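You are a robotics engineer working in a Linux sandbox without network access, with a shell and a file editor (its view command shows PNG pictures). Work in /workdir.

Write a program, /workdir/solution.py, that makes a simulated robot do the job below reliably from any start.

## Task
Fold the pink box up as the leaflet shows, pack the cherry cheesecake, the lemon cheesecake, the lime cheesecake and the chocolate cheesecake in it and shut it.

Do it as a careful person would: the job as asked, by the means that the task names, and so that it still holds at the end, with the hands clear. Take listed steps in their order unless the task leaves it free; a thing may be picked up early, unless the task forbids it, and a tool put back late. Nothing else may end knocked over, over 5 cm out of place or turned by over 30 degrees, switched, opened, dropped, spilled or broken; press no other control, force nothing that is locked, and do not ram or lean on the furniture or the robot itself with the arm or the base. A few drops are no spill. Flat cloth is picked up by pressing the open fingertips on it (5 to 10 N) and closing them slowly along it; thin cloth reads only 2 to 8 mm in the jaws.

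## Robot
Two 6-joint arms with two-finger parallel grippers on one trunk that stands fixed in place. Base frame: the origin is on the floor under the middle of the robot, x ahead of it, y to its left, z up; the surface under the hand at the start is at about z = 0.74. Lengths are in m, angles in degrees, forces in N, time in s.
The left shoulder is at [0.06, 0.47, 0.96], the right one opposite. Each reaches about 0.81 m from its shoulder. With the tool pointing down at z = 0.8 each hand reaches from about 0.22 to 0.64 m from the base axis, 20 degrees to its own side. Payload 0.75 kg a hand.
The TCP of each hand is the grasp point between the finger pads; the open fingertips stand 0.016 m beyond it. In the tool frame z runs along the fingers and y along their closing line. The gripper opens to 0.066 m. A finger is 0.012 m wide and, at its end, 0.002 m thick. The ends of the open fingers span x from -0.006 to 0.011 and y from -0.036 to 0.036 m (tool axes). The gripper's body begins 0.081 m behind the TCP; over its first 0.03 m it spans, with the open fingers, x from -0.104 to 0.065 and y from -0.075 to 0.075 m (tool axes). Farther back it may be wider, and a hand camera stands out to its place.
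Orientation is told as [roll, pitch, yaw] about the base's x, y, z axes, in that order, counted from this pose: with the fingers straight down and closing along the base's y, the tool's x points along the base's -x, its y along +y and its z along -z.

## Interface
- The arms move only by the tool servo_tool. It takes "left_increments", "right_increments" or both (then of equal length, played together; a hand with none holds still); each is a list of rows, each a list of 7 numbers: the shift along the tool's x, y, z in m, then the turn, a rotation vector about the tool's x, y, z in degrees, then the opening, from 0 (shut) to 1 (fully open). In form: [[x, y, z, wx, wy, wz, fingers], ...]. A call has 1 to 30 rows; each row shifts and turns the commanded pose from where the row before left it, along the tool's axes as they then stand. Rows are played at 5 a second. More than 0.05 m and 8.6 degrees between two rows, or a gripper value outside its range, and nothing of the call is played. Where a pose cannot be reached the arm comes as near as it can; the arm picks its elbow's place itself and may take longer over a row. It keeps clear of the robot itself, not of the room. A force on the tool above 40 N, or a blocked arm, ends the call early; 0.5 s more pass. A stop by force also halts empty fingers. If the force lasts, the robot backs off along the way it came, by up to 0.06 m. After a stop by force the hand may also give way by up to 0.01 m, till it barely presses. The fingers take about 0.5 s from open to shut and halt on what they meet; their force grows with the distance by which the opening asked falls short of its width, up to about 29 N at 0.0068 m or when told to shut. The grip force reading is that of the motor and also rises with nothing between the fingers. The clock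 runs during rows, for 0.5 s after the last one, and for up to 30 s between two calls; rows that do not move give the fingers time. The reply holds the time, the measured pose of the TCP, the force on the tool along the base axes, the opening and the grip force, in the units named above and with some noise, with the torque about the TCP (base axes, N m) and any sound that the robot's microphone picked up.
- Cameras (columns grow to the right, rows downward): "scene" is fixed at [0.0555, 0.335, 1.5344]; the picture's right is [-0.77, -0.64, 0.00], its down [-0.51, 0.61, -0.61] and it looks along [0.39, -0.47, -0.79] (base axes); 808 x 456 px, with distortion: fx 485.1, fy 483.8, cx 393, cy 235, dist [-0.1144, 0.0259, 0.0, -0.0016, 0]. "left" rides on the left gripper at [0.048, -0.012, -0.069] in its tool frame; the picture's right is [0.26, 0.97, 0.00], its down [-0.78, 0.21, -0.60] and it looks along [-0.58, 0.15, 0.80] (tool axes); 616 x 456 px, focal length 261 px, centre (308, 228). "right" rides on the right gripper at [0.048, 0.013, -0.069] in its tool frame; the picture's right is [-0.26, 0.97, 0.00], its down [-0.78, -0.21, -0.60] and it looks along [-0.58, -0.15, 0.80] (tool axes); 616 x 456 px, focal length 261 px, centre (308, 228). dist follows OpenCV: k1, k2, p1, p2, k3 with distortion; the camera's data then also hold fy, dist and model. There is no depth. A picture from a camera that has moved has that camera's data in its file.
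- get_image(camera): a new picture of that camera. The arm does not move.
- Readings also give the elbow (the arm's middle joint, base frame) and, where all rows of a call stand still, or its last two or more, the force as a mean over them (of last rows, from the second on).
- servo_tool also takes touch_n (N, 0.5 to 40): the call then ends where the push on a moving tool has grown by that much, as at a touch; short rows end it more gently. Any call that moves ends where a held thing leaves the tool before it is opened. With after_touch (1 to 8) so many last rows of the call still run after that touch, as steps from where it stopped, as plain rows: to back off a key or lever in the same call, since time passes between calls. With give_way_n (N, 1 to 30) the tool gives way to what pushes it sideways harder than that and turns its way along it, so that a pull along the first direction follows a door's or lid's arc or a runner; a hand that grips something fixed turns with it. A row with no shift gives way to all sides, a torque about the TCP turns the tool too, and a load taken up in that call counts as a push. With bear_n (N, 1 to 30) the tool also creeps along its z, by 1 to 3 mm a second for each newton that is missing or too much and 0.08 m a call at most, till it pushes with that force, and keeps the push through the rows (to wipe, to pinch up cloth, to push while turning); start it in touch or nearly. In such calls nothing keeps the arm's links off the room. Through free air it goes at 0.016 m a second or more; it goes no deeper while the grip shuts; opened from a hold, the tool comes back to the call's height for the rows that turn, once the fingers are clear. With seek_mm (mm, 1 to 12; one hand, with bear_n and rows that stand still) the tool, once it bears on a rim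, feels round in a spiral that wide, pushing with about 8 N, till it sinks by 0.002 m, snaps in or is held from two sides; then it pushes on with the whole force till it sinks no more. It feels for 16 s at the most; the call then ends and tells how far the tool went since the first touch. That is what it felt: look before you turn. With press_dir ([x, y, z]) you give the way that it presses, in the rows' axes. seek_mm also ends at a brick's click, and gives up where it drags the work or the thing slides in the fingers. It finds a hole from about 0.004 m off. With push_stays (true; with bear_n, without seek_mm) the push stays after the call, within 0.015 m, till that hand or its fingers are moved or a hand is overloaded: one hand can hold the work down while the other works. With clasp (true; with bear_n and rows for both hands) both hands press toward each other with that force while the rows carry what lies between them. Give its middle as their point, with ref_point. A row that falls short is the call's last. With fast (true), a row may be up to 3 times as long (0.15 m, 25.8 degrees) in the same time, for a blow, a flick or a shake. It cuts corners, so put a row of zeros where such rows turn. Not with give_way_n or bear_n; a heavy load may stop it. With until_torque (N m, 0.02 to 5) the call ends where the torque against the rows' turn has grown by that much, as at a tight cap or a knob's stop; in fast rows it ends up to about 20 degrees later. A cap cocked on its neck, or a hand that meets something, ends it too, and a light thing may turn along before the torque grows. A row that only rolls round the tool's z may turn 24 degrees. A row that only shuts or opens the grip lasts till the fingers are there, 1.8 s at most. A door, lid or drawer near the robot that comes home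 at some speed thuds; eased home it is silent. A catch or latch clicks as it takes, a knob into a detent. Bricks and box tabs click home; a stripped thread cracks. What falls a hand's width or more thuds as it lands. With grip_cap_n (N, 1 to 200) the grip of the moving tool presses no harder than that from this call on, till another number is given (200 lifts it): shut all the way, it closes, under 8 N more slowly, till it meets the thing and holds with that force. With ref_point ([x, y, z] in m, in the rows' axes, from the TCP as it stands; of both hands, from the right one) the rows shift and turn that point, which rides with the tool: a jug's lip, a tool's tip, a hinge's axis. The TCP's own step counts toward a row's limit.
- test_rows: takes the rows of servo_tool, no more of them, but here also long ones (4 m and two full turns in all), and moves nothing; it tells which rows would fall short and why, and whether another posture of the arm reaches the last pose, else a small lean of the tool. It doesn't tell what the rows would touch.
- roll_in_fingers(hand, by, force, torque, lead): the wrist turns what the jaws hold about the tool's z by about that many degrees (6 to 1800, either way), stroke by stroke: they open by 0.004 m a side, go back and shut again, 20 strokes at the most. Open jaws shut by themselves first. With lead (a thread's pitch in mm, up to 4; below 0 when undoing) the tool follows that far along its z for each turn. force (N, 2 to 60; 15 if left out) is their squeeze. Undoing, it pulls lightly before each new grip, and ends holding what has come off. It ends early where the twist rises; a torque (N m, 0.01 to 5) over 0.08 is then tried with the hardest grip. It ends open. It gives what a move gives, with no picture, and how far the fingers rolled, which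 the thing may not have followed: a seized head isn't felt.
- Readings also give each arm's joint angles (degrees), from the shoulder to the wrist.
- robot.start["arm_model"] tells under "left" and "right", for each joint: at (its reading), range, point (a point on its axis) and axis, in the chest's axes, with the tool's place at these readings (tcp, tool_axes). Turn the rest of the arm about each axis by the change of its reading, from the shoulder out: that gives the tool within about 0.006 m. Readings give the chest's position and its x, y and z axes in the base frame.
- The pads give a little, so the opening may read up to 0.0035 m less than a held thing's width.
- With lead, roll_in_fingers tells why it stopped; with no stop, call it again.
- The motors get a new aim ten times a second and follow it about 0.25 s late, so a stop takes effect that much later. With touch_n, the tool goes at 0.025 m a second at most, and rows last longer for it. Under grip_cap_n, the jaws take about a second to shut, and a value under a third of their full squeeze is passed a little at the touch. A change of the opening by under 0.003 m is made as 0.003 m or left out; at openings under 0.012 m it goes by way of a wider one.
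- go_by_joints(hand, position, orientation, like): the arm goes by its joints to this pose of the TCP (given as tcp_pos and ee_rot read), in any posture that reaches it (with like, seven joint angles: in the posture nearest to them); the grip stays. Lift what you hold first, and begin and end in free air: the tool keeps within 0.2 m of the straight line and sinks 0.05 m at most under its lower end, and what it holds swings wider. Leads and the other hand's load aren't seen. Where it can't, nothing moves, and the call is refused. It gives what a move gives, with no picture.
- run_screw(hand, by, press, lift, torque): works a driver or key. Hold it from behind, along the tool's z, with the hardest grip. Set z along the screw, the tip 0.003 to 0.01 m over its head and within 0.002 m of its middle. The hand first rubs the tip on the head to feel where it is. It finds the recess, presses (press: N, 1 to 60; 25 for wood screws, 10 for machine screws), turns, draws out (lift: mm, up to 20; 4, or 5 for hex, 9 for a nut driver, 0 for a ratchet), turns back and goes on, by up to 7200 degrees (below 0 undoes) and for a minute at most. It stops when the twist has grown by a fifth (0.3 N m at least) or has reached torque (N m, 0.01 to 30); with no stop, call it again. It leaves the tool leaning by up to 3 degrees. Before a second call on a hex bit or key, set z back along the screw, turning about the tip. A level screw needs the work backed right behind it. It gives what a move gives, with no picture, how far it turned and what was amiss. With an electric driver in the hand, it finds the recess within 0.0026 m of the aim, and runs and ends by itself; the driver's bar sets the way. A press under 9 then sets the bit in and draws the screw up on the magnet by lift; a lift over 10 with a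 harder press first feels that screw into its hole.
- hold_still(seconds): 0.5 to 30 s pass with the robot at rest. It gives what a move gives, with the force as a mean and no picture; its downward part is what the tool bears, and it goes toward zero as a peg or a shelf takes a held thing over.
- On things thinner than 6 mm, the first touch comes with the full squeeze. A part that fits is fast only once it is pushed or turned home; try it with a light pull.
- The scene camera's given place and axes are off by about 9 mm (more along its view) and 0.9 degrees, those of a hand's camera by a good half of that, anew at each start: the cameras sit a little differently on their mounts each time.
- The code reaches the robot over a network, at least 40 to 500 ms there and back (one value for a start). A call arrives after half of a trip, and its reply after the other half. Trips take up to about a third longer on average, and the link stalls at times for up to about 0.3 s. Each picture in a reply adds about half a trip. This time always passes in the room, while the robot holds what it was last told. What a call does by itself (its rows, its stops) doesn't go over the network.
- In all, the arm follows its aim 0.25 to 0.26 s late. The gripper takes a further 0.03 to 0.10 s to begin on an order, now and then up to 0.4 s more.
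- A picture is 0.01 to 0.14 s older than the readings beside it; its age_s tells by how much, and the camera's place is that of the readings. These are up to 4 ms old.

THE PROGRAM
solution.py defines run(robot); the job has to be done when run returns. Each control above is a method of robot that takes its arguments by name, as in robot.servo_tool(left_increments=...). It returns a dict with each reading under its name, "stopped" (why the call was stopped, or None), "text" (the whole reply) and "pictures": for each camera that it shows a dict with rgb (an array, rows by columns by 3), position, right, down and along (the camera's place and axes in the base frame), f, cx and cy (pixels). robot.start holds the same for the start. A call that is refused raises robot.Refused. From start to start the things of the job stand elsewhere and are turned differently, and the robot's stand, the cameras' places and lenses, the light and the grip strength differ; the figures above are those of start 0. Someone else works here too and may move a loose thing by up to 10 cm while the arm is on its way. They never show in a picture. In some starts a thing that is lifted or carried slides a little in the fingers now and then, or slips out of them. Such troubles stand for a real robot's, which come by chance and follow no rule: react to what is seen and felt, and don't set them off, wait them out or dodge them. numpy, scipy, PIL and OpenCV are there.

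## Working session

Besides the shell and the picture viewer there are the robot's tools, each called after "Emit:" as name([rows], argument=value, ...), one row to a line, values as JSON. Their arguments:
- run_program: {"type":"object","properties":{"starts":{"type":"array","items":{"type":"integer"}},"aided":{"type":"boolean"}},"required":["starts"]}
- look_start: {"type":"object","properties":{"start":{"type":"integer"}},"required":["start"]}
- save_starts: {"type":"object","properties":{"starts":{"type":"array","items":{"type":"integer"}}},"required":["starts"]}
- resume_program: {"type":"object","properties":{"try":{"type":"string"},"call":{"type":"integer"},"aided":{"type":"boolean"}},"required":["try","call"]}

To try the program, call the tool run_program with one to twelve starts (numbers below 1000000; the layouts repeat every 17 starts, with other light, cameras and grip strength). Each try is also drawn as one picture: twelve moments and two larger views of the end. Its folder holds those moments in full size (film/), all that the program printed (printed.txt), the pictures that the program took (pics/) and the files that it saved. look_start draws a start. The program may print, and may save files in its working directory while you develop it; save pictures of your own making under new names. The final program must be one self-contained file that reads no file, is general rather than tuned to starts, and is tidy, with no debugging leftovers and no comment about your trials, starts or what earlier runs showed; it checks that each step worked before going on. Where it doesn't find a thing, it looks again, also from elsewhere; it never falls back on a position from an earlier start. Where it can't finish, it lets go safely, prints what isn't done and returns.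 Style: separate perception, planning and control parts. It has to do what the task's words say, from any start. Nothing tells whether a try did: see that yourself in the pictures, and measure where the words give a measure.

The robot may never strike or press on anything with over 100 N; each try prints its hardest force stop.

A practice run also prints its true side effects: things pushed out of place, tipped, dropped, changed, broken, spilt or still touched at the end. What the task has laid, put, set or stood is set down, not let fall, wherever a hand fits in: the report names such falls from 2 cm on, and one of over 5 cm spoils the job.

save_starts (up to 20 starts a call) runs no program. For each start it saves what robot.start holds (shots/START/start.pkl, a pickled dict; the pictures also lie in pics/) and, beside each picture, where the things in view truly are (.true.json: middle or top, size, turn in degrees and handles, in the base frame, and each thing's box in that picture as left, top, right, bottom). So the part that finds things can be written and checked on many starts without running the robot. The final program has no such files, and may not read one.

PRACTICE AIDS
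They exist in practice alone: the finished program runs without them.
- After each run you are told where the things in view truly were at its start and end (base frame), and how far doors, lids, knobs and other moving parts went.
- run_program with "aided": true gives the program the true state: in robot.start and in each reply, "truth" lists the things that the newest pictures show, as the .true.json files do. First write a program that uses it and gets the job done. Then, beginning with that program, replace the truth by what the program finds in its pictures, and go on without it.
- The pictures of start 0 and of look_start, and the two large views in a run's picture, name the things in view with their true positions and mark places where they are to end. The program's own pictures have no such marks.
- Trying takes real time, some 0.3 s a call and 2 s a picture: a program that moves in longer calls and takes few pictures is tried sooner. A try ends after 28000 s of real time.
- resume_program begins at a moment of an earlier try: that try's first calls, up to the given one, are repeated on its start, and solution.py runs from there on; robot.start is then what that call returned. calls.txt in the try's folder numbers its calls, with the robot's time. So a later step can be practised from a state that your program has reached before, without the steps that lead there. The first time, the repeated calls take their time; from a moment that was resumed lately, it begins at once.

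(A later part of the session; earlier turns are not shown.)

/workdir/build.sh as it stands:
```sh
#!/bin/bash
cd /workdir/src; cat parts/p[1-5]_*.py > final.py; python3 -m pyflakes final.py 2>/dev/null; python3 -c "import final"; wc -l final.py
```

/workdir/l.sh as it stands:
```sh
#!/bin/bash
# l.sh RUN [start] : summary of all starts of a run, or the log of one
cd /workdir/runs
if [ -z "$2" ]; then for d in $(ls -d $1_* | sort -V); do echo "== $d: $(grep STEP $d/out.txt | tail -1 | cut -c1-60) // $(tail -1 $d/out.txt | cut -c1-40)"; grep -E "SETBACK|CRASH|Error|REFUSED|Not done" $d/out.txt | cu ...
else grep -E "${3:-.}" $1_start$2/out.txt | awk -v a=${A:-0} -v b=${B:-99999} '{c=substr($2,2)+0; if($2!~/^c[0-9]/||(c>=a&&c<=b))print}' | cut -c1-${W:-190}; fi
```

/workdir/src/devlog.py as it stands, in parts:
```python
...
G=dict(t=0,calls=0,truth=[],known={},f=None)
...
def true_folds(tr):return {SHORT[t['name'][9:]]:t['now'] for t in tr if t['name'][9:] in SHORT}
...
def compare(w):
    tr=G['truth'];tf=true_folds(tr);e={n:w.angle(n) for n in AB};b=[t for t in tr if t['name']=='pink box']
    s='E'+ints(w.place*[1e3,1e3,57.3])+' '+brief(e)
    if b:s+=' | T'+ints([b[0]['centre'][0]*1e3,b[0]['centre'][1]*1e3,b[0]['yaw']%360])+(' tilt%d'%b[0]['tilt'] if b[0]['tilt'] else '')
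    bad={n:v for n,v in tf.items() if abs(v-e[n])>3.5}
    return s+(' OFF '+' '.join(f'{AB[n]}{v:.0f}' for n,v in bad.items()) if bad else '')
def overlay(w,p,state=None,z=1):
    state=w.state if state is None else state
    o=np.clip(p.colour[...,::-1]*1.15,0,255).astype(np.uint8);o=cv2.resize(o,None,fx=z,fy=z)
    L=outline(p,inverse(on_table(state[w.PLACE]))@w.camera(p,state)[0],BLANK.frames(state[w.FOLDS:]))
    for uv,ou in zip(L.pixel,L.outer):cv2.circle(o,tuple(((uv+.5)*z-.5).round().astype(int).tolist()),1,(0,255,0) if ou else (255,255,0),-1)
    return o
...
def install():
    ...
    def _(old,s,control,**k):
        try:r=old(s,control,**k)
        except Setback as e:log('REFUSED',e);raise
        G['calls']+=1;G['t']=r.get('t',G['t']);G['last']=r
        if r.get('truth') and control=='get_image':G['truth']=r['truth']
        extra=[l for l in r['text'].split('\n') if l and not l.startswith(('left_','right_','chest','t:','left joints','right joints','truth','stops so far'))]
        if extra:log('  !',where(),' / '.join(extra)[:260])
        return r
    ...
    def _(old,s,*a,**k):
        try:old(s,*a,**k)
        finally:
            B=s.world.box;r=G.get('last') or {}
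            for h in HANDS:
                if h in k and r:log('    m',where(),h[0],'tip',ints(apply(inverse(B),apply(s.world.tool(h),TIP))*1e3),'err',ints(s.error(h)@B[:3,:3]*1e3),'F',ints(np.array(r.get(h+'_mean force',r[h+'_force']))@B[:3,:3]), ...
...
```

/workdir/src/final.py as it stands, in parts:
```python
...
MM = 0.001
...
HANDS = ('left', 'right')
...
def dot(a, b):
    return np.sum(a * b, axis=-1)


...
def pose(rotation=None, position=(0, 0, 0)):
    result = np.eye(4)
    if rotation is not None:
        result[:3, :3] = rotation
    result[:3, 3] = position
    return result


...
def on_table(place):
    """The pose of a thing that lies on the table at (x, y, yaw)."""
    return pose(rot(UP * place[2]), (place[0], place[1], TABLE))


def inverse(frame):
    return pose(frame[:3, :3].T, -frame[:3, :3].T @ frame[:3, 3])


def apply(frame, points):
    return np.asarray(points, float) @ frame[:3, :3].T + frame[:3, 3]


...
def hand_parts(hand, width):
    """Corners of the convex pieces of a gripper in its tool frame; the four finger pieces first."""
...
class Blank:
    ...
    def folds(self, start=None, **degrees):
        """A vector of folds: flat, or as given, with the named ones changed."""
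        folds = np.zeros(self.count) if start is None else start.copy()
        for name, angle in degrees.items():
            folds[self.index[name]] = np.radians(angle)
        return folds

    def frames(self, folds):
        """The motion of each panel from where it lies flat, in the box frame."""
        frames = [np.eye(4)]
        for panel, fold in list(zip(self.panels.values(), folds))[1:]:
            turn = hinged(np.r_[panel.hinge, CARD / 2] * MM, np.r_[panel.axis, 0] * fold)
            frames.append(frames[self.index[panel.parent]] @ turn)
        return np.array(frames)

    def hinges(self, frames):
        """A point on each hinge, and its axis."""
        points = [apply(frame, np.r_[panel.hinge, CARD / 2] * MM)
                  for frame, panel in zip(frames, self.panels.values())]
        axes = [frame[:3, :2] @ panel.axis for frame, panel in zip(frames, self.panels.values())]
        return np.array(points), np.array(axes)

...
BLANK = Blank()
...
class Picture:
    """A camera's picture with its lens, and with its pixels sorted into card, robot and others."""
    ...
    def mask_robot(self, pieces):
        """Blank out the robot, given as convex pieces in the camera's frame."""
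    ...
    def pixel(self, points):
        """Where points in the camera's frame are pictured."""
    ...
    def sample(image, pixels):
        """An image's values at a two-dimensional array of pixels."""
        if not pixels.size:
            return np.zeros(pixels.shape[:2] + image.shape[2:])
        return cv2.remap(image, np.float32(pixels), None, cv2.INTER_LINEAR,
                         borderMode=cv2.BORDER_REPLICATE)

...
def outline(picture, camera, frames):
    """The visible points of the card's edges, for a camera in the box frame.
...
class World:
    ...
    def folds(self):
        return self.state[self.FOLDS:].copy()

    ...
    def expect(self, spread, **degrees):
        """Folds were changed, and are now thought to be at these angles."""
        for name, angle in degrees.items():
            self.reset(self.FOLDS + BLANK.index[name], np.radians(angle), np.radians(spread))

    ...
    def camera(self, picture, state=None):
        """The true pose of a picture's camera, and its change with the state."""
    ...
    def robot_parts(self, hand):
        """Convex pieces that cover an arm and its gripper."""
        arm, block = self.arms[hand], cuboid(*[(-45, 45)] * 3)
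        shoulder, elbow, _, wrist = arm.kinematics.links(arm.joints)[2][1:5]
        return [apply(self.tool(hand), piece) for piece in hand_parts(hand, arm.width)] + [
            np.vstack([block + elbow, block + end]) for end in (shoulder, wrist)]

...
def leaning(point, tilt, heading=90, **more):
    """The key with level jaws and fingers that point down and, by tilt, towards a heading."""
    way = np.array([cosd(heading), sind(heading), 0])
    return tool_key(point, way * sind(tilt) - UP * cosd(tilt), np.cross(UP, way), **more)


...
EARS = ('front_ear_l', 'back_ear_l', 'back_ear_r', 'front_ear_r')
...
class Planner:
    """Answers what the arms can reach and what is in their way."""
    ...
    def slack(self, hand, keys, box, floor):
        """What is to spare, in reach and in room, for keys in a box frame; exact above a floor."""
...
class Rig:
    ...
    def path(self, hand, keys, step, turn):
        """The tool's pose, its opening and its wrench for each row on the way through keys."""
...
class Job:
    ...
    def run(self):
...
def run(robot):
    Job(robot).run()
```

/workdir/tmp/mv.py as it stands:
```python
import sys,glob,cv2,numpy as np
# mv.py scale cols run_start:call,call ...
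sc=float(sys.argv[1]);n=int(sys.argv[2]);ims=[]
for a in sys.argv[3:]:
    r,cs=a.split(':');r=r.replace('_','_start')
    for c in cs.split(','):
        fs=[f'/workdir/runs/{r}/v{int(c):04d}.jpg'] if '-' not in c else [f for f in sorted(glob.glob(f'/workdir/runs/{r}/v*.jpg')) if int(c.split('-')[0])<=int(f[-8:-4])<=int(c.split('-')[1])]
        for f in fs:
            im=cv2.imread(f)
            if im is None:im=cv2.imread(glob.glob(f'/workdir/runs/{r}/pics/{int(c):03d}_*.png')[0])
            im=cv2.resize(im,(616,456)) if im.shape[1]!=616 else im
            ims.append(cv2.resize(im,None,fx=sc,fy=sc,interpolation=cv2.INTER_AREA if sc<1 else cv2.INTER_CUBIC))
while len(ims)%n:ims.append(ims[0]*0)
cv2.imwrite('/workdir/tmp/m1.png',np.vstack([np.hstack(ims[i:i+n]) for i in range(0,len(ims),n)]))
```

```bash
cd /workdir && sed -i "s/'stops so far'))\]/'stops so far','taken'))]/; s/r=G.get('last') or {}/r=G.get('lastm') or {}/; s/G\['last'\]=r$/G['last']=r;G['lastm']=r if control!='get_image' else G.get('lastm')/" src/devlog.py; grep -n "lastm" src/devlog.py | cut -c1-150; A=41 B=62 W=210 ./l.sh 048 4 | grep -v taken; echo; W=200 ./l.sh 048 12 | grep -v ' taken$' | grep -v "  m "
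```

```text
44:        G['calls']+=1;G['t']=r.get('t',G['t']);G['last']=r;G['lastm']=r if control!='get_image' else G.get('lastm')
56:            B=s.world.box;r=G.get('lastm') or {}
  68 c41   see raise_side.crease_up.inspect r ok 189/241 s0.000 c4565 0.4s E[392 -181 192] sL29 | T[398 -183 193]
  71 c42     m crease_up.pinch.travel r tip [-95 0 52] err [-0 0 -0] F [6 3 1] w65.7 sq0
  71 c43   see crease_up.pinch.glance r ok 105/115 s0.001 c6308 0.1s E[391 -182 192] sL28 | T[398 -183 193]
  73 c44     m pinch.stand.approach r tip [-95 -1 10] err [-1 -1 1] F [-1 -1 2] w65.7 sq0
  74 c45     m pinch.stand.approach r tip [-93 1 8] err [2 1 -1] F [4 3 1] w65.7 sq0
  75 c46     m pinch.stand.approach r tip [-95 -1 9] err [-1 -1 -1] F [2 1 -0] w65.7 sq0
  76 c47     m pinch.stand.approach r tip [-94 -1 10] err [0 -1 0] F [3 2 -1] w65.7 sq0
  78 c48     m crease_up.pinch.stand r tip [-95 -1 2] err [-1 -1 -0] F [-3 -2 10] w65.9 sq1
  79 c49     m crease_up.pinch.stand r tip [-95 -1 2] err [0 0 -0] F [-6 -3 25] w65.5 sq0
  84 c50   ! raise_side.crease_up.pinch stopped in row 19 (right hand): the held thing left the tool; the commanded pose is now the measured one
  84 c50     m raise_side.crease_up.pinch r tip [-66 3 8] err [0 0 0] F [0 1 7] w10.8 sq0
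  84 c50 SETBACK raise the left side : stopped in row 19 (right hand): the held thing left the tool; the commanded pose is now the measured one @ raise_side:2069 crease_up:2064 pinch:2040 move:1696 check:1629
  84 c50 PRINT raise the left side: stopped in row 19 (right hand): the held thing left the tool; the commanded pose is now the measured one
  86 c51     m recover.let_go l tip [-41 -390 245] err [-1 0 -1] F [-0 1 -3] w66.0 sq0
  89 c52     m recover.let_go r tip [-27 1 57] err [-3 -2 7] F [-4 -3 -5] w27.0 sq0
  91 c54     m recover.travel l tip [-45 -372 187] err [1 -1 -3] F [-1 0 3] w66.0 sq0
  96 c56     m inspect.go_to_view.travel r tip [0 60 171] err [0 0 1] F [0 -0 -3] w66.0 sq0
  96 c57   see recover.inspect r ok 130/145 s0.001 c3896 3.8s E[328 -194 192] sL64 | T[337 -198 192]
  96 c57   station ('side_l',) [405 -190 180] 34 0.0s
 101 c58     m bring_box.slide_by_side.travel l tip [-107 -372 185] err [2 -2 -5] F [0 -1 0] w66.0 sq0
 104 c59     m bring_box.slide_by_side.travel r tip [-117 2 66] err [-3 2 -0] F [10 5 -1] w40.0 sq0
 104 c60   see bring_box.slide_by_side.glance r ok 64/86 s0.018 c2997 0.1s E[328 -195 192] sL63 | T[337 -198 192]
 106 c61     m bring_box.slide_by_side.approach r tip [-92 0 21] err [-1 0 -0] F [-8 -3 -3] w40.0 sq0
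 107 c62     m slide_by_side.grip_card.set_jaws r tip [-92 -1 21] err [-0 -1 0] F [-8 -4 0] w2.0 sq22
 107 c62     m crease_up.bring_box.slide_by_side r tip [-92 -1 21] err [-0 -1 0] F [-8 -4 0] w2.0 sq22
 107 c62 SETBACK raise the left side : the right hand cannot reach [ 0.5  -0.19  0.78] @ raise_side:2069 crease_up:2063 bring_box:1939 slide_by_side:1967 move:1686 path:1661 joints:1322
 107 c62 PRINT raise the left side: the right hand cannot reach [ 0.5  -0.19  0.78]

   0 c0 STEP find the box and the cakes 06:01:30 cpu 1
   4 c4   mount right True [-2 5 -0 5 -4 4]
   4 c4   see survey r ok 501/517 s0.001 c3318 1.9s E[529 -205 168]  | T[522 -201 168]
  10 c6   see survey.inspect r ok 184/194 s0.000 c4268 0.1s E[526 -205 168]  | T[522 -201 168]
  10 c7   mount left True [-3 4 -11 3 1 -0]
  10 c7   see survey l BAD 28/73 s0.000 c1299 0.9s E[526 -205 168]  | T[522 -201 168]
  14 c9   see survey.search_cakes l ok 60/66 s0.001 c1300 0.1s E[526 -205 168]  | T[522 -201 168]
  14 c9   cakes lem[467 129 769] cho[624 110 773] lim[549 120 765] che[389 139 768] board [510 132 -8] | T che[381 143 762] lem[460 134 762] lim[540 125 762] cho[619 116 762]
  18 c10 STEP raise the left side 06:01:59 cpu 6
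  18 c10   station ('side_l',) [405 -190 168] 53 0.0s
  25 c12   see drag.pin.glance r ok 136/141 s0.003 c9646 0.1s E[525 -205 168]  | T[522 -201 168]
  44 c20   see bring_box.drag.inspect r ok 190/199 s0.000 c4301 0.1s E[418 -188 173]  | T[414 -185 174]
  47 c22   see crease_up.pinch.glance r ok 96/97 s0.001 c6050 0.1s E[418 -187 173]  | T[414 -185 174]
  66 c32   see raise_side.crease_up.inspect r ok 178/211 s0.000 c4186 0.3s E[412 -188 173] sL8 | T[407 -185 174]
  69 c34   see crease_up.pinch.glance r ok 100/102 s0.001 c6010 0.1s E[411 -188 173] sL8 | T[407 -185 174]
  91 c46   see raise_side.crease_up.inspect r ok 147/187 s0.000 c4274 0.5s E[400 -188 172] sL30 | T[395 -186 173]
  94 c48   see crease_up.pinch.glance r ok 108/110 s0.002 c5521 0.1s E[399 -188 172] sL30 | T[395 -186 173]
 136 c60   see raise_side.crease_up.inspect r ok 162/177 s0.000 c3830 0.3s E[395 -188 172] sL83 | T[388 -186 173]
 136 c60 STEP raise the right side 06:04:52 cpu 10
 139 c62   see crease_up.pinch.glance r ok 105/110 s0.000 c7648 0.1s E[393 -188 173] sL83 | T[388 -186 173]
 157 c71   see raise_side.crease_up.inspect r ok 159/181 s0.000 c3909 0.5s E[397 -188 172] sR9 sL83 | T[391 -186 173]
 160 c73   see crease_up.pinch.glance r ok 104/109 s0.000 c7450 0.2s E[396 -188 173] sR9 sL83 | T[391 -186 173]
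 180 c82   see raise_side.crease_up.inspect r ok 149/175 s0.000 c3989 0.4s E[403 -188 172] sR35 sL83 | T[397 -186 173]
 183 c84   see crease_up.pinch.glance r ok 105/112 s0.001 c6928 0.2s E[402 -189 172] sR34 sL83 | T[397 -186 173]
 221 c93   see raise_side.crease_up.inspect r ok 183/197 s0.000 c3729 0.3s E[410 -188 172] sR83 sL83 | T[404 -186 173]
 221 c93 STEP fold the four ears 06:07:00 cpu 14
 221 c93   station ('ears', 'front', 'roll') [365 -180 183] 21 0.2s
 226 c96   see bring_box.slide_by_side.glance r ok 68/103 s0.003 c4694 0.1s E[412 -189 172] sR82 sL83 | T[404 -186 173]
 238 c103   see bring_box.slide_by_side.inspect r ok 174/189 s0.001 c3558 0.1s E[368 -181 182] sR82 sL83 | T[363 -179 183]
 243 c105   see fold_ears.pin.glance l ok 207/253 s0.000 c3228 0.2s E[367 -181 183] sR82 sL83 | T[363 -179 183]
 254 c109   see fold_ears.twist.glance r ok 73/109 s0.002 c3668 0.1s E[364 -182 183] sR82 sL83 | T[363 -180 183]
 278 c116   see fold_ears.twist.glance r ok 75/102 s0.004 c4639 0.1s E[368 -183 184] sR82 sL81 fL88 | T[366 -181 184]
 302 c124   see fold_ears.pin.glance l ok 141/167 s0.001 c3760 0.2s E[367 -181 184] sR82 sL83 bL90 fL87 | T[367 -180 184]
 310 c128   see fold_ears.twist.glance r ok 86/94 s0.016 c3598 0.1s E[368 -181 184] sR82 sL83 bL90 fL87 | T[367 -180 184]
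 334 c135   see fold_ears.twist.glance r ok 62/80 s0.030 c2893 0.1s E[372 -181 184] sR85 sL82 bR90 bL91 fL85 | T[368 -181 184]
 364 c144   see fold_ears.inspect r ok 166/179 s0.011 c3117 1.5s E[368 -183 183] sR83 sL83 bR86 bL91 fR87 fL85 | T[365 -181 183] OFF bR90
 364 c144 STEP raise the front wall 06:11:03 cpu 21
 370 c146   see crease_up.pinch.glance r ok 65/67 s0.005 c6682 0.1s E[368 -183 183] sR83 sL83 bR86 bL91 fR87 fL85 | T[365 -181 183] OFF bR90
 389 c155   see raise_front.crease_up.inspect r ok 142/151 s0.009 c2589 0.3s E[368 -192 183] sR83 sL83 bR86 bL91 fR87 fL85 I8 | T[365 -192 184] OFF bR90
 394 c157   see crease_up.pinch.glance r ok 63/64 s0.005 c6275 0.1s E[367 -193 183] sR83 sL83 bR86 bL91 fR87 fL85 I7 | T[365 -192 184] OFF bR90
 418 c169   see raise_front.crease_up.inspect r ok 139/149 s0.009 c2526 0.4s E[366 -202 184] sR83 sL83 bR86 bL91 fR87 fL85 I21 | T[365 -200 184] OFF I25 bR89
 425 c171   see raise_front.pin.glance r ok 116/129 s0.006 c8673 0.1s E[367 -202 184] sR83 sL83 bR86 bL91 fR87 fL85 I22 | T[365 -200 184] OFF bR89 I25
 433 c175   see raise_front.glance l ok 72/74 s0.002 c3793 0.2s E[367 -203 184] sR83 sL83 bR86 bL91 fR87 fL85 I24 | T[365 -200 184] OFF bR89
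 448 c180   see raise_front.inspect l ok 110/152 s0.017 c1356 1.9s E[366 -202 184] sR83 sL83 bR86 bL91 fR90 fL87 F50 I13 | T[365 -200 184] OFF bR89 F39 I25
 448 c180 STEP roll the inner wall over the ears 06:13:13 cpu 27
 454 c182   see roll_front.glance l BAD 39/92 s0.048 c1299 0.1s E[366 -202 184] sR83 sL83 bR86 bL91 fR90 fL87 F50 I13 | T[365 -200 184] OFF I25 bR89 F39
 454 c182 SETBACK roll the inner wall over the ears : the box is not as it was last seen @ roll_front:2136 glance:1810
 454 c182 PRINT roll the inner wall over the ears: the box is not as it was last seen
 458 c184   ! recover.let_go stopped in row 2 (right hand): the force on the tool passed its limit at 40 N (the readings are from after the stop); the commanded pose is now the measured one
 458 c184 SETBACK in recover: stopped in row 2 (right hand): the force on the tool passed its limit at 40 N (the readings are from after the stop); the commanded pose is now the measured one @ recover
 458 c184 PRINT roll the inner wall over the ears: stopped in row 2 (right hand): the force on the tool passed its limit at 40 N (the readings are from after the stop); the commanded pose is now the m
 475 c191   see recover.inspect r ok 141/183 s0.009 c3343 0.1s E[364 -200 184] sR83 sL83 bR86 bL91 fR90 fL87 F50 I13 | T[361 -200 184] OFF bR89 I25 F38
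 482 c193   see roll_front.pin.glance r ok 97/121 s0.004 c8906 0.1s E[365 -202 184] sR83 sL83 bR86 bL91 fR89 fL87 F50 I13 | T[361 -200 184] OFF bR89 F38 I25
 490 c197   see roll_front.glance l BAD 41/96 s0.042 c1334 0.1s E[365 -202 184] sR83 sL83 bR86 bL91 fR89 fL87 F50 I13 | T[361 -199 184] OFF I25 bR89 F38
 490 c197 SETBACK roll the inner wall over the ears : the box is not as it was last seen @ roll_front:2136 glance:1810
 490 c197 PRINT roll the inner wall over the ears: the box is not as it was last seen
 490 c197 EXIT
 490 c197 END 06:14:19 cpu 29
```

```bash
cd /workdir && A=168 B=197 W=170 ./l.sh 048 12 "  m "; python3 tmp/mv.py 1 3 048_start0:9,11,13 048_start12:180,182,191
```

```text
 418 c168     m inspect.go_to_view.travel r tip [-2 -69 170] err [-2 -1 0] F [-4 -5 -0] w66.0 sq0
 425 c170     m raise_front.pin.travel r tip [0 5 71] err [0 -1 1] F [-4 -2 -2] w66.0 sq0
 427 c172     m raise_front.pin.approach r tip [1 6 14] err [1 1 1] F [-1 -1 1] w49.9 sq0
 429 c173     m raise_front.pin r tip [1 7 5] err [1 1 0] F [2 2 22] w50.1 sq0
 433 c174     m raise_front.travel l tip [-1 -170 65] err [-1 1 0] F [2 -4 1] w55.9 sq0
 435 c176     m raise_front.approach l tip [1 -166 21] err [1 0 0] F [1 -4 3] w55.9 sq0
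 440 c177     m raise_front l tip [-3 -65 51] err [-3 -4 -4] F [4 -12 -1] w56.8 sq2
 444 c178     m raise_front l tip [0 -186 86] err [0 0 -4] F [-3 6 -2] w55.9 sq0
 448 c179     m inspect.go_to_view.travel l tip [-0 -150 170] err [-0 -0 -0] F [3 -6 -0] w66.0 sq0
 454 c181     m roll_front.travel l tip [-1 -194 71] err [-1 2 1] F [-0 0 2] w49.9 sq0
 457 c183     m recover.let_go l tip [1 -239 109] err [1 -1 -3] F [-2 3 -3] w66.0 sq0
 458 c184     m recover.let_go r tip [-1 7 5] err [0 0 0] F [0 -0 2] w61.6 sq1
 461 c185     m recover.let_go l tip [1 -281 142] err [1 -0 -13] F [-3 4 -3] w66.0 sq0
 463 c186     m recover.let_go r tip [-3 25 70] err [-3 -0 8] F [-3 -3 -3] w66.0 sq0
 468 c188     m recover.travel l tip [-23 -391 190] err [-0 0 0] F [-4 3 -0] w66.0 sq0
 475 c190     m inspect.go_to_view.travel r tip [1 61 174] err [1 1 4] F [0 1 -3] w66.0 sq0
 482 c192     m roll_front.pin.travel r tip [1 6 68] err [1 1 -1] F [-1 -0 2] w66.0 sq0
 484 c194     m roll_front.pin.approach r tip [1 7 13] err [1 1 -1] F [-2 -1 2] w49.9 sq0
 487 c195     m roll_front.pin r tip [1 9 4] err [1 3 -0] F [1 3 25] w49.7 sq0
 490 c196     m roll_front.travel l tip [0 -194 73] err [0 1 3] F [1 -4 2] w49.9 sq0[ WARN:0@0.012] global loadsave.cpp:275 findDecoder imread_('/workdir/runs/048_startstart0/v0009.jpg'): can't open/read file: check file path/integrity
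Traceback (most recent call last):
  File "/workdir/tmp/mv.py", line 10, in <module>
    if im is None:im=cv2.imread(glob.glob(f'/workdir/runs/{r}/pics/{int(c):03d}_*.png')[0])
                                ~~~~~~~~~~~~~~~~~~~~~~~~~~~~~~~~~~~~~~~~~~~~~~~~~~~~~~~^^^
IndexError: list index out of range
```

View /workdir/tmp/m1.png

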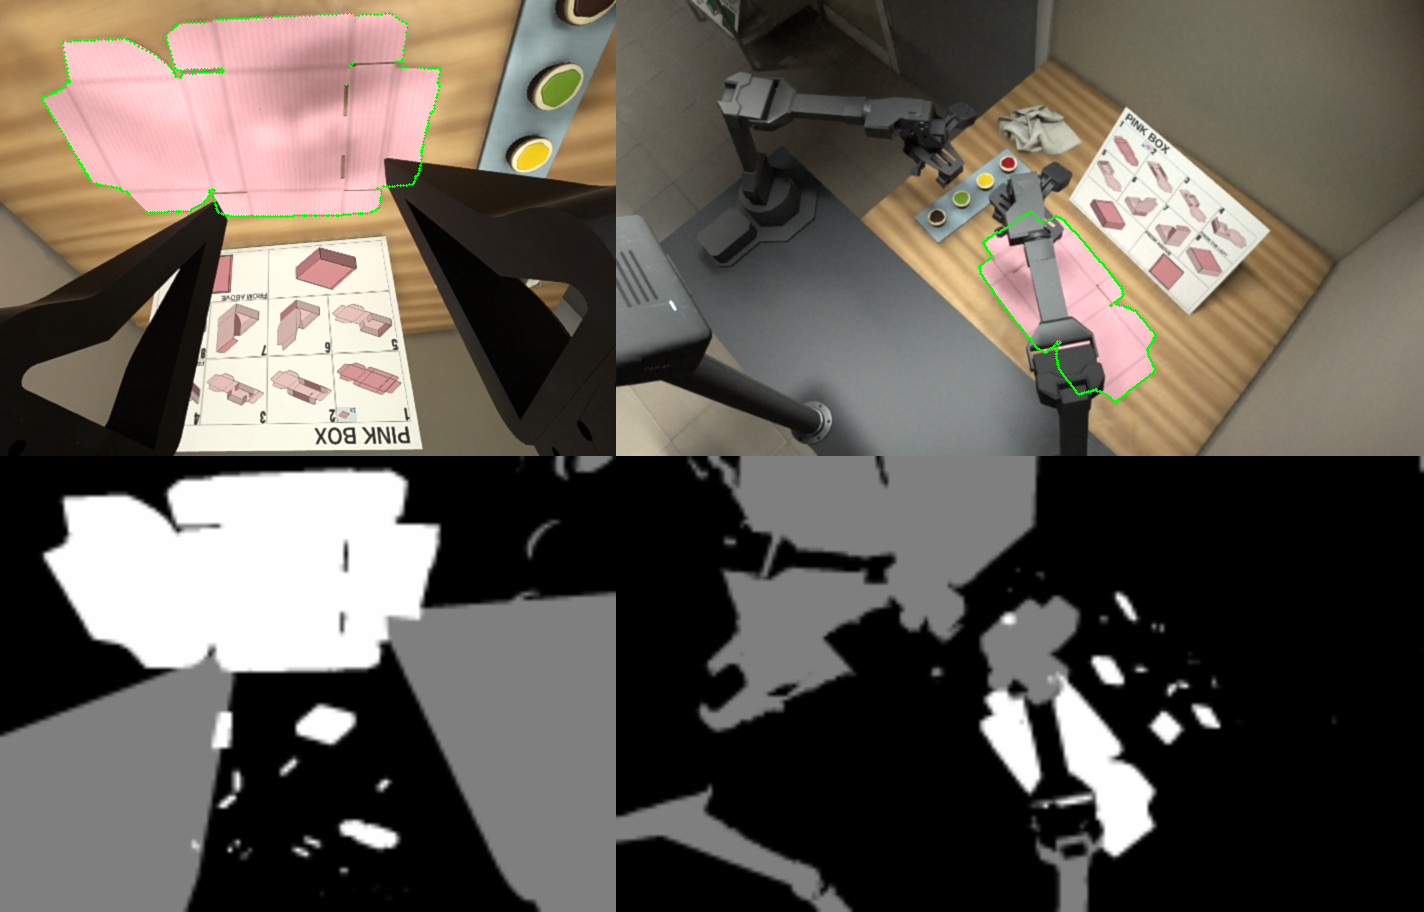

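```bash
cd /workdir && python3 tmp/mv.py 1 3 048_0:9,11,13 048_12:180,182,191
```

```text
(no output)
```

View /workdir/tmp/m1.png

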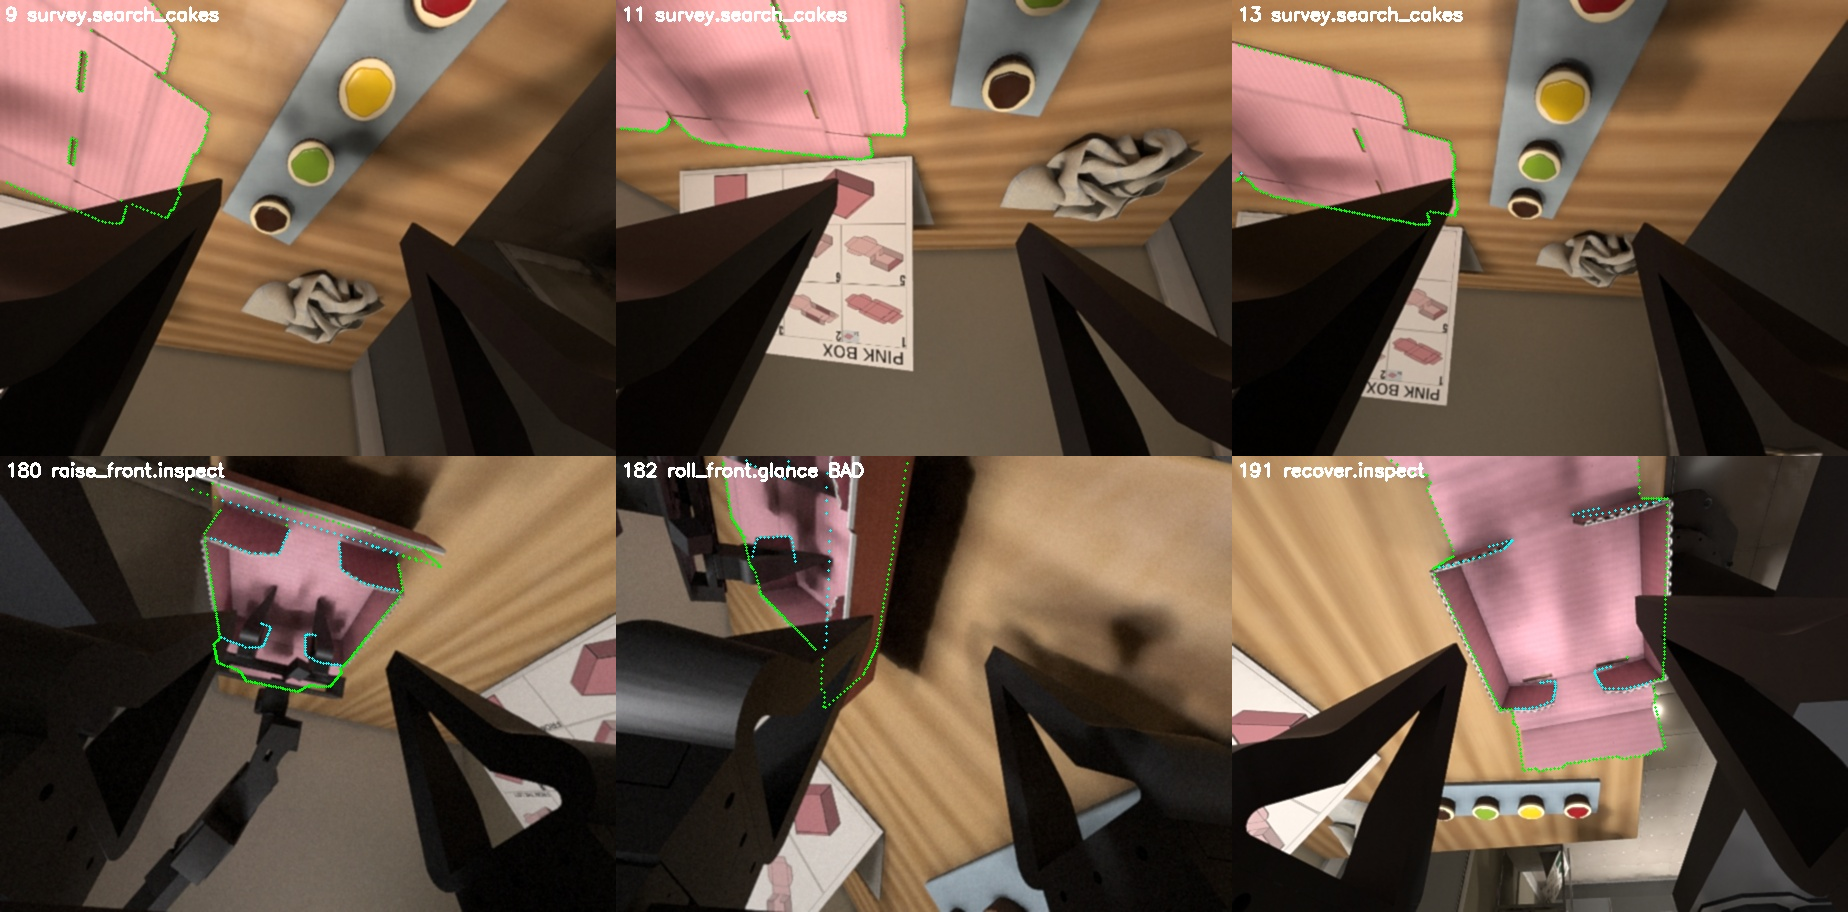

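```bash
cd /workdir && sed -n 298,324p src/parts/p2_perception.py; cat tmp/mv.py; cat runs/048_start12/pics/182_left.json | head -c 700; sed -n 183,185p runs/048_start12/calls.txt | cut -c1-900
```

```text
    def picture(self, camera, data):
        """Prepare a new picture, letting the offsets of its arm wander first."""
        picture = Picture(camera, data)
        if camera in HANDS:
            arm, wander = self.arms[camera], self.WANDER[camera]
            picture.joints = arm.kinematics.solve(
                camera_pose(data) @ inverse(arm.mount), arm.joints)[0]
            kept = self.memory(camera, arm.joints)
            self.state[wander] *= kept
            self.covariance[wander] *= kept
            self.covariance[:, wander] *= kept
            self.covariance[wander, wander] += np.diag(
                self.WANDER_SIZE ** 2 * (1 - kept ** 2) + np.radians(0.03) ** 2)
            self.last_seen[camera] = arm.joints
        view = inverse(self.camera(picture)[0])
        picture.mask_robot([apply(view, piece) for hand in HANDS for piece in self.robot_parts(hand)])
        return picture

    def robot_parts(self, hand):
        """Convex pieces that cover an arm and its gripper."""
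        arm, block = self.arms[hand], cuboid(*[(-45, 45)] * 3)
        shoulder, elbow, _, wrist = arm.kinematics.links(arm.joints)[2][1:5]
        return [apply(self.tool(hand), piece) for piece in hand_parts(hand, arm.width)] + [
            np.vstack([block + elbow, block + end]) for end in (shoulder, wrist)]

    def fit_mount(self, picture):
import sys,glob,cv2,numpy as np
# mv.py scale cols run_start:call,call ...
sc=float(sys.argv[1]);n=int(sys.argv[2]);ims=[]
for a in sys.argv[3:]:
    r,cs=a.split(':');r=r.replace('_','_start')
    for c in cs.split(','):
        fs=[f'/workdir/runs/{r}/v{int(c):04d}.jpg'] if '-' not in c else [f for f in sorted(glob.glob(f'/workdir/runs/{r}/v*.jpg')) if int(c.split('-')[0])<=int(f[-8:-4])<=int(c.split('-')[1])]
        for f in fs:
            im=cv2.imread(f)
            if im is None:im=cv2.imread(glob.glob(f'/workdir/runs/{r}/pics/{int(c):03d}_*.png')[0])
            im=cv2.resize(im,(616,456)) if im.shape[1]!=616 else im
            ims.append(cv2.resize(im,None,fx=sc,fy=sc,interpolation=cv2.INTER_AREA if sc<1 else cv2.INTER_CUBIC))
while len(ims)%n:ims.append(ims[0]*0)
cv2.imwrite('/workdir/tmp/m1.png',np.vstack([np.hstack(ims[i:i+n]) for i in range(0,len(ims),n)]))
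183 457.1 s servo_tool
184 458.1 s servo_tool
185 460.6 s servo_toolcat: runs/048_start12/pics/182_left.json: No such file or directory
```

```bash
cd /workdir && ls runs/048_start12/pics | tail -12; ls runs/048_start12 | grep -v '^[vw]0' ; ls runs/048_start12/pics | wc -l; ls runs/048_start12/w*.pkl | wc -l; f=$(ls runs/048_start12/pics/*.json | tail -1); head -c 500 $f; sed -n 1,8p runs/048_start12/calls.txt
```

```text
212_left.json
212_left.png
218_left.json
218_left.png
220_left.json
220_left.png
230_right.json
230_right.png
232_right.json
232_right.png
237_left.json
237_left.png
calls.txt
film
film.png
job_c0000_t0.0_step.pkl
job_c0010_t17.9_step.pkl
job_c0060_t135.7_step.pkl
job_c0093_t221.1_step.pkl
job_c0144_t363.7_step.pkl
job_c0180_t447.9_step.pkl
job_c0182_t454.2_recover.pkl
job_c0184_t458.1_recover.pkl
job_c0197_t490.4_recover.pkl
out.txt
pics
printed.txt
solution.py
84
38
{"position": [0.2954, 0.0404, 0.8749], "right": [-0.2631, 0.6896, -0.6747], "down": [0.7457, 0.5892, 0.3113], "along": [0.6121, -0.4212, -0.6693], "f": 261.1, "cx": 308.0, "cy": 228.0, "age_s": 0.117}1 1.1 s go_by_joints
2 3.8 s go_by_joints
3 3.9 s get_image
4 4.3 s get_image
5 9.7 s servo_tool
6 9.9 s get_image
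7 10.3 s get_image
8 13.7 s servo_tool
```

```bash
cd /workdir && cat > tmp/rp.py <<'E'
"""offline replay of looks: load(run,start,call) -> world, pictures, args, kwargs, truth"""
import sys,glob,json,pickle,time
sys.path.insert(0,'/workdir/src')
from devlog import *
import final as F
def load(run,call):
    d='/workdir/runs/'+run.replace('_','_start')
    w,ps,a,k,tr=pickle.load(open(f'{d}/w{call:04d}.pkl','rb'))
    pics=[]
    for e in ps:
        cam,c,j=e[:3]
        if len(e)>3:data=dict(e[3]);data['rgb']=cv2.imdecode(data['rgb'],1)
        else:
            gi=[int(l.split()[0]) for l in open(d+'/calls.txt') if 'get_image' in l]
            fs=[f for f in sorted(glob.glob(d+'/pics/*.png')) if not f.split('/')[-1].startswith('000')]
            f=fs[gi.index(c)];data=json.load(open(f[:-4]+'.json'));data['rgb']=cv2.imread(f)[...,::-1]
        p=Picture(cam,data);p.joints=j;view=inverse(w.camera(p)[0])
        p.mask_robot([apply(view,x) for h in HANDS for x in w.robot_parts(h)]);pics.append(p)
    return w,pics,a,k,tr
def show(ims,n=3,name='m1'):
    ims=[cv2.resize(i,(616,456)) if i.shape[1]==808 else i for i in ims]
    while len(ims)%n:ims.append(ims[0]*0)
    cv2.imwrite(f'/workdir/tmp/{name}.png',np.vstack([np.hstack(ims[i:i+n]) for i in range(0,len(ims),n)]))
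def desc(w,f,tr):
    G['truth']=tr;w2=copy.deepcopy(w);w2.state=f.state
    return f'{"ok " if f.good else "BAD"} {f.matched}/{f.edges} s{f.stray:.3f} c{f.cover:.0f} '+compare(w2)
E
cat > tmp/vw.py <<'E'
from rp import *
w,ps,a,k,tr=load('048_12',180);p=ps[0]
mount=w.arms['left'].mount;pl=Planner(w)
p.light[:]=100;p.pink[:]=0
p.mask_robot([apply(inverse(mount),x) for x in hand_parts('left',0.066)])
ears=BLANK.folds(side_l=83,side_r=83,**dict.fromkeys(EARS,88))
tray=BLANK.folds(ears,front=90,top=77,inner=102)
S={'raised':(BLANK.folds(ears,front=37,inner=22),['front','inner']),'half':(BLANK.folds(ears,front=55,top=25,inner=70),['front','top','inner']),'tray':(tray,['front']),
'lid':(BLANK.folds(tray,back=89,lid=67,flap=55,wing_l=92,wing_r=92),['back','lid','flap','wing_l','wing_r']),'shut':(BLANK.folds(tray,back=87,lid=92,flap=88,wing_l=92,wing_r=92),['back','lid'])}
def info(key,folds,names):
    cam=key.pose@mount;fr=BLANK.frames(folds);L=outline(p,cam,fr)
    ok=(p.sample(p.robot,L.pixel[:,None])[:,0]<.5)&L.outer
    piv,ax=BLANK.hinges(fr);J=dot(np.cross(ax,L.point[:,None]-piv),L.across[:,None])*BLANK.carried_by[L.panel]
    J=np.c_[L.across[:,:2],np.cross(L.point,L.across)[:,2],L.across[:,2],J]*L.gain[:,None];J=J[ok]
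    pr=np.r_[.01,.01,.05,.001,np.full(BLANK.count,.03)]
    for n in names:pr[4+BLANK.index[n]]=.5
    C=np.linalg.inv(J.T@J/9+np.diag(pr**-2.));s=np.sqrt(np.diag(C))
    return '%3d '%ok.sum()+'%.1f %.1f|'%tuple(s[:2]*1e3)+' '.join('%4.1f'%np.degrees(s[4+BLANK.index[n]]) for n in names)
for tip,t,h in [((0,-150,170),30,90),((0,-130,180),20,90),((0,-130,200),10,90),((35,-125,185),18,125),((48,-130,190),15,140),((60,-100,200),15,150),((80,-70,200),12,170),((40,-110,220),12,130),((60,-110,220),18,140)]:
    key=leaning(tip,t,h,width=66)
    print(tip,t,h,'sl %.0f %.0f'%tuple(1e3*pl.slack('left',[key],on_table(np.array(q)*[MM,MM,np.pi/180]),-1) for q in((365,-200,183),(325,-95,183))),' ## '.join(info(key,*v) for v in S.values()))
E
cd tmp && python3 vw.py
```

```text
(0, -150, 170) 30 90 sl 65 123 277 0.4 0.9| 1.2  2.6 ## 217 0.5 1.6| 1.5 19.7 20.4 ## 238 0.5 0.7| 3.9 ## 176 0.6 0.6| 1.9  2.1  9.7 28.6  3.2 ## 179 0.5 0.6| 2.2 28.1
(0, -130, 180) 20 90 sl 13 117 272 0.4 0.8| 1.2  2.8 ## 239 0.5 1.2| 1.3 19.8 20.7 ## 257 0.5 0.6| 2.2 ## 174 0.5 0.5| 1.6  1.8 11.0 28.6 28.6 ## 174 0.5 0.5| 1.9 28.3
(0, -130, 200) 10 90 sl -27 77 304 0.3 0.7| 1.3  2.8 ## 254 0.5 1.1| 1.3 18.6 19.8 ## 269 0.5 0.5| 2.1 ## 175 0.5 0.5| 1.4  1.7 13.6 28.6 28.6 ## 174 0.6 0.5| 1.7 28.2
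(35, -125, 185) 18 125 sl 19 112 194 0.7 1.0| 1.6  3.3 ## 170 0.9 2.0| 2.3 14.0 14.8 ## 182 0.6 0.5| 2.3 ## 161 0.7 0.5| 1.6  1.9  4.8 28.6 28.6 ## 153 0.7 0.5| 2.2 28.4
(48, -130, 190) 15 140 sl 10 112 199 0.4 0.9| 1.7  3.4 ## 171 0.4 1.8| 2.1 14.3 15.4 ## 173 0.6 0.5| 2.4 ## 157 0.8 0.5| 1.6  1.9  4.8 28.6 28.6 ## 150 0.7 0.5| 2.2 25.2
(60, -100, 200) 15 150 sl -22 84 201 0.3 0.9| 1.7  3.5 ## 159 0.3 1.5| 2.5 14.3 13.8 ## 177 0.3 0.5| 2.2 ## 171 0.3 0.5| 1.2  1.4  3.8 28.6 28.6 ## 163 0.3 0.5| 1.6 24.6
(80, -70, 200) 12 170 sl -64 42 204 0.3 0.5| 1.8  3.3 ## 157 0.3 1.0| 2.3 13.2 12.3 ## 104 0.4 1.2| 1.8 ## 151 0.4 1.1| 1.4  1.5  2.1 28.6 28.6 ## 120 0.4 1.0| 1.6 27.2
(40, -110, 220) 12 130 sl -27 77 218 0.6 0.8| 1.9  3.9 ## 165 0.5 1.3| 3.1 20.2 19.1 ## 199 0.9 0.5| 2.3 ## 158 1.0 0.5| 1.5  1.8  4.9 28.6 28.6 ## 155 1.0 0.5| 1.8 26.0
(60, -110, 220) 18 140 sl -4 100 230 0.4 0.8| 1.7  3.5 ## 179 0.4 1.3| 2.8 19.9 18.8 ## 210 0.4 0.5| 2.4 ## 173 0.4 0.5| 1.3  1.5  4.4 28.6 28.6 ## 165 0.4 0.5| 1.6 25.4
```

```bash
cd /workdir/tmp && cat > r1.py <<'E'
from rp import *
ims=[]
for a in sys.argv[1:]:
    run,cs=a.split(':')
    for c in cs.split(','):
        w,ps,a_,k,tr=load(run,int(c));print(run,c,a_,k)
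        f=w.fit(ps);print('  plain',desc(w,f,tr))
        w2=copy.deepcopy(w);w2.expect(3,**true_folds(tr));f2=w2.fit(ps);print('  truth',desc(w,f2,tr))
        ev=cv2.resize(((ps[0].evidence+1)*127).astype(np.uint8),ps[0].light.shape[::-1],interpolation=0)
        ims+=[overlay(w,ps[0],f.state),overlay(w,ps[0],f2.state),cv2.cvtColor(ev,cv2.COLOR_GRAY2BGR)]
show(ims)
E
python3 r1.py 048_12:180,182
```

```text
048_12 180 ({'front': (0, 70), 'inner': (0, 60)},) {'anywhere': True}
  plain BAD 112/143 s0.059 c1395 E[367 -202 184] sR83 sL83 bR86 bL91 fR90 fL87 F40 I20 | T[365 -200 184] OFF bR89 I25
  truth BAD 120/138 s0.060 c1385 E[367 -202 184] sR83 sL83 bR89 bL90 fR89 fL87 F40 I24 | T[365 -200 184]
048_12 182 () {}
  plain BAD 39/92 s0.048 c1299 E[367 -202 184] sR83 sL83 bR86 bL91 fR90 fL87 F50 I13 | T[365 -200 184] OFF I25 bR89 F39
  truth ok  52/77 s0.046 c1344 E[368 -202 184] sR83 sL82 bR90 bL89 fR88 fL86 F39 I26 | T[365 -200 184]
```

View /workdir/tmp/m1.png

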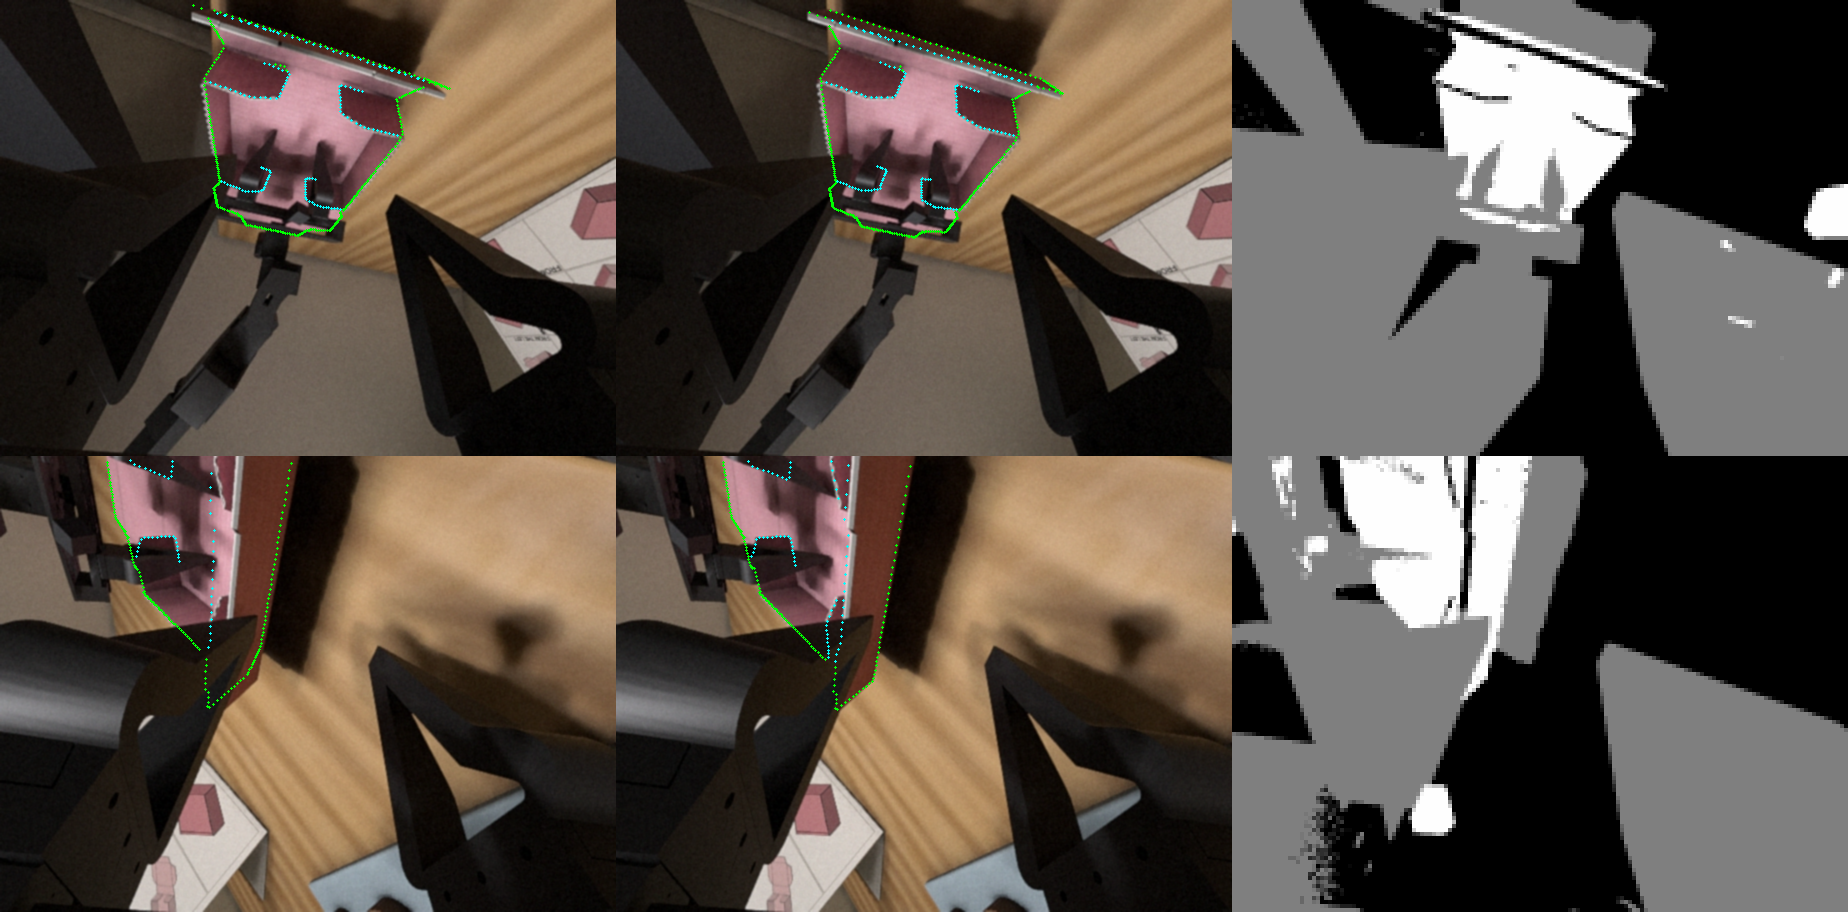

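```bash
cd /workdir/tmp && cat > r2.py <<'E'
from rp import *
ims=[]
for run,c in [('048_12',180),('048_12',182),('048_12',135),('048_4',60),('048_0',9),('048_12',191)]:
    w,ps,a_,k,tr=load(run,c);p=ps[0];d=p.pink-p.card_pink-0.13
    im=cv2.applyColorMap(np.uint8(np.clip((d+0.8)/1.0,0,1)*255),cv2.COLORMAP_TURBO);im[p.light<p.dark]=0
    for i in range(11):
        cv2.rectangle(im,(i*40,436),(i*40+40,456),cv2.applyColorMap(np.uint8([[i*25.5]]),cv2.COLORMAP_TURBO)[0,0].tolist(),-1);cv2.putText(im,'%.1f'%(i/10-.8),(i*40,450),0,.4,(255,255,255))
    ims.append(im);print(p.card_pink+.13,p.dark)
show(ims)
E
python3 r2.py
```

```text
0.36999999999999994 36.245926
0.36999999999999994 26.094177
0.35 56.06714
0.30999999999999994 53.135063
0.35 52.248188
0.3899999999999999 42.854637
```

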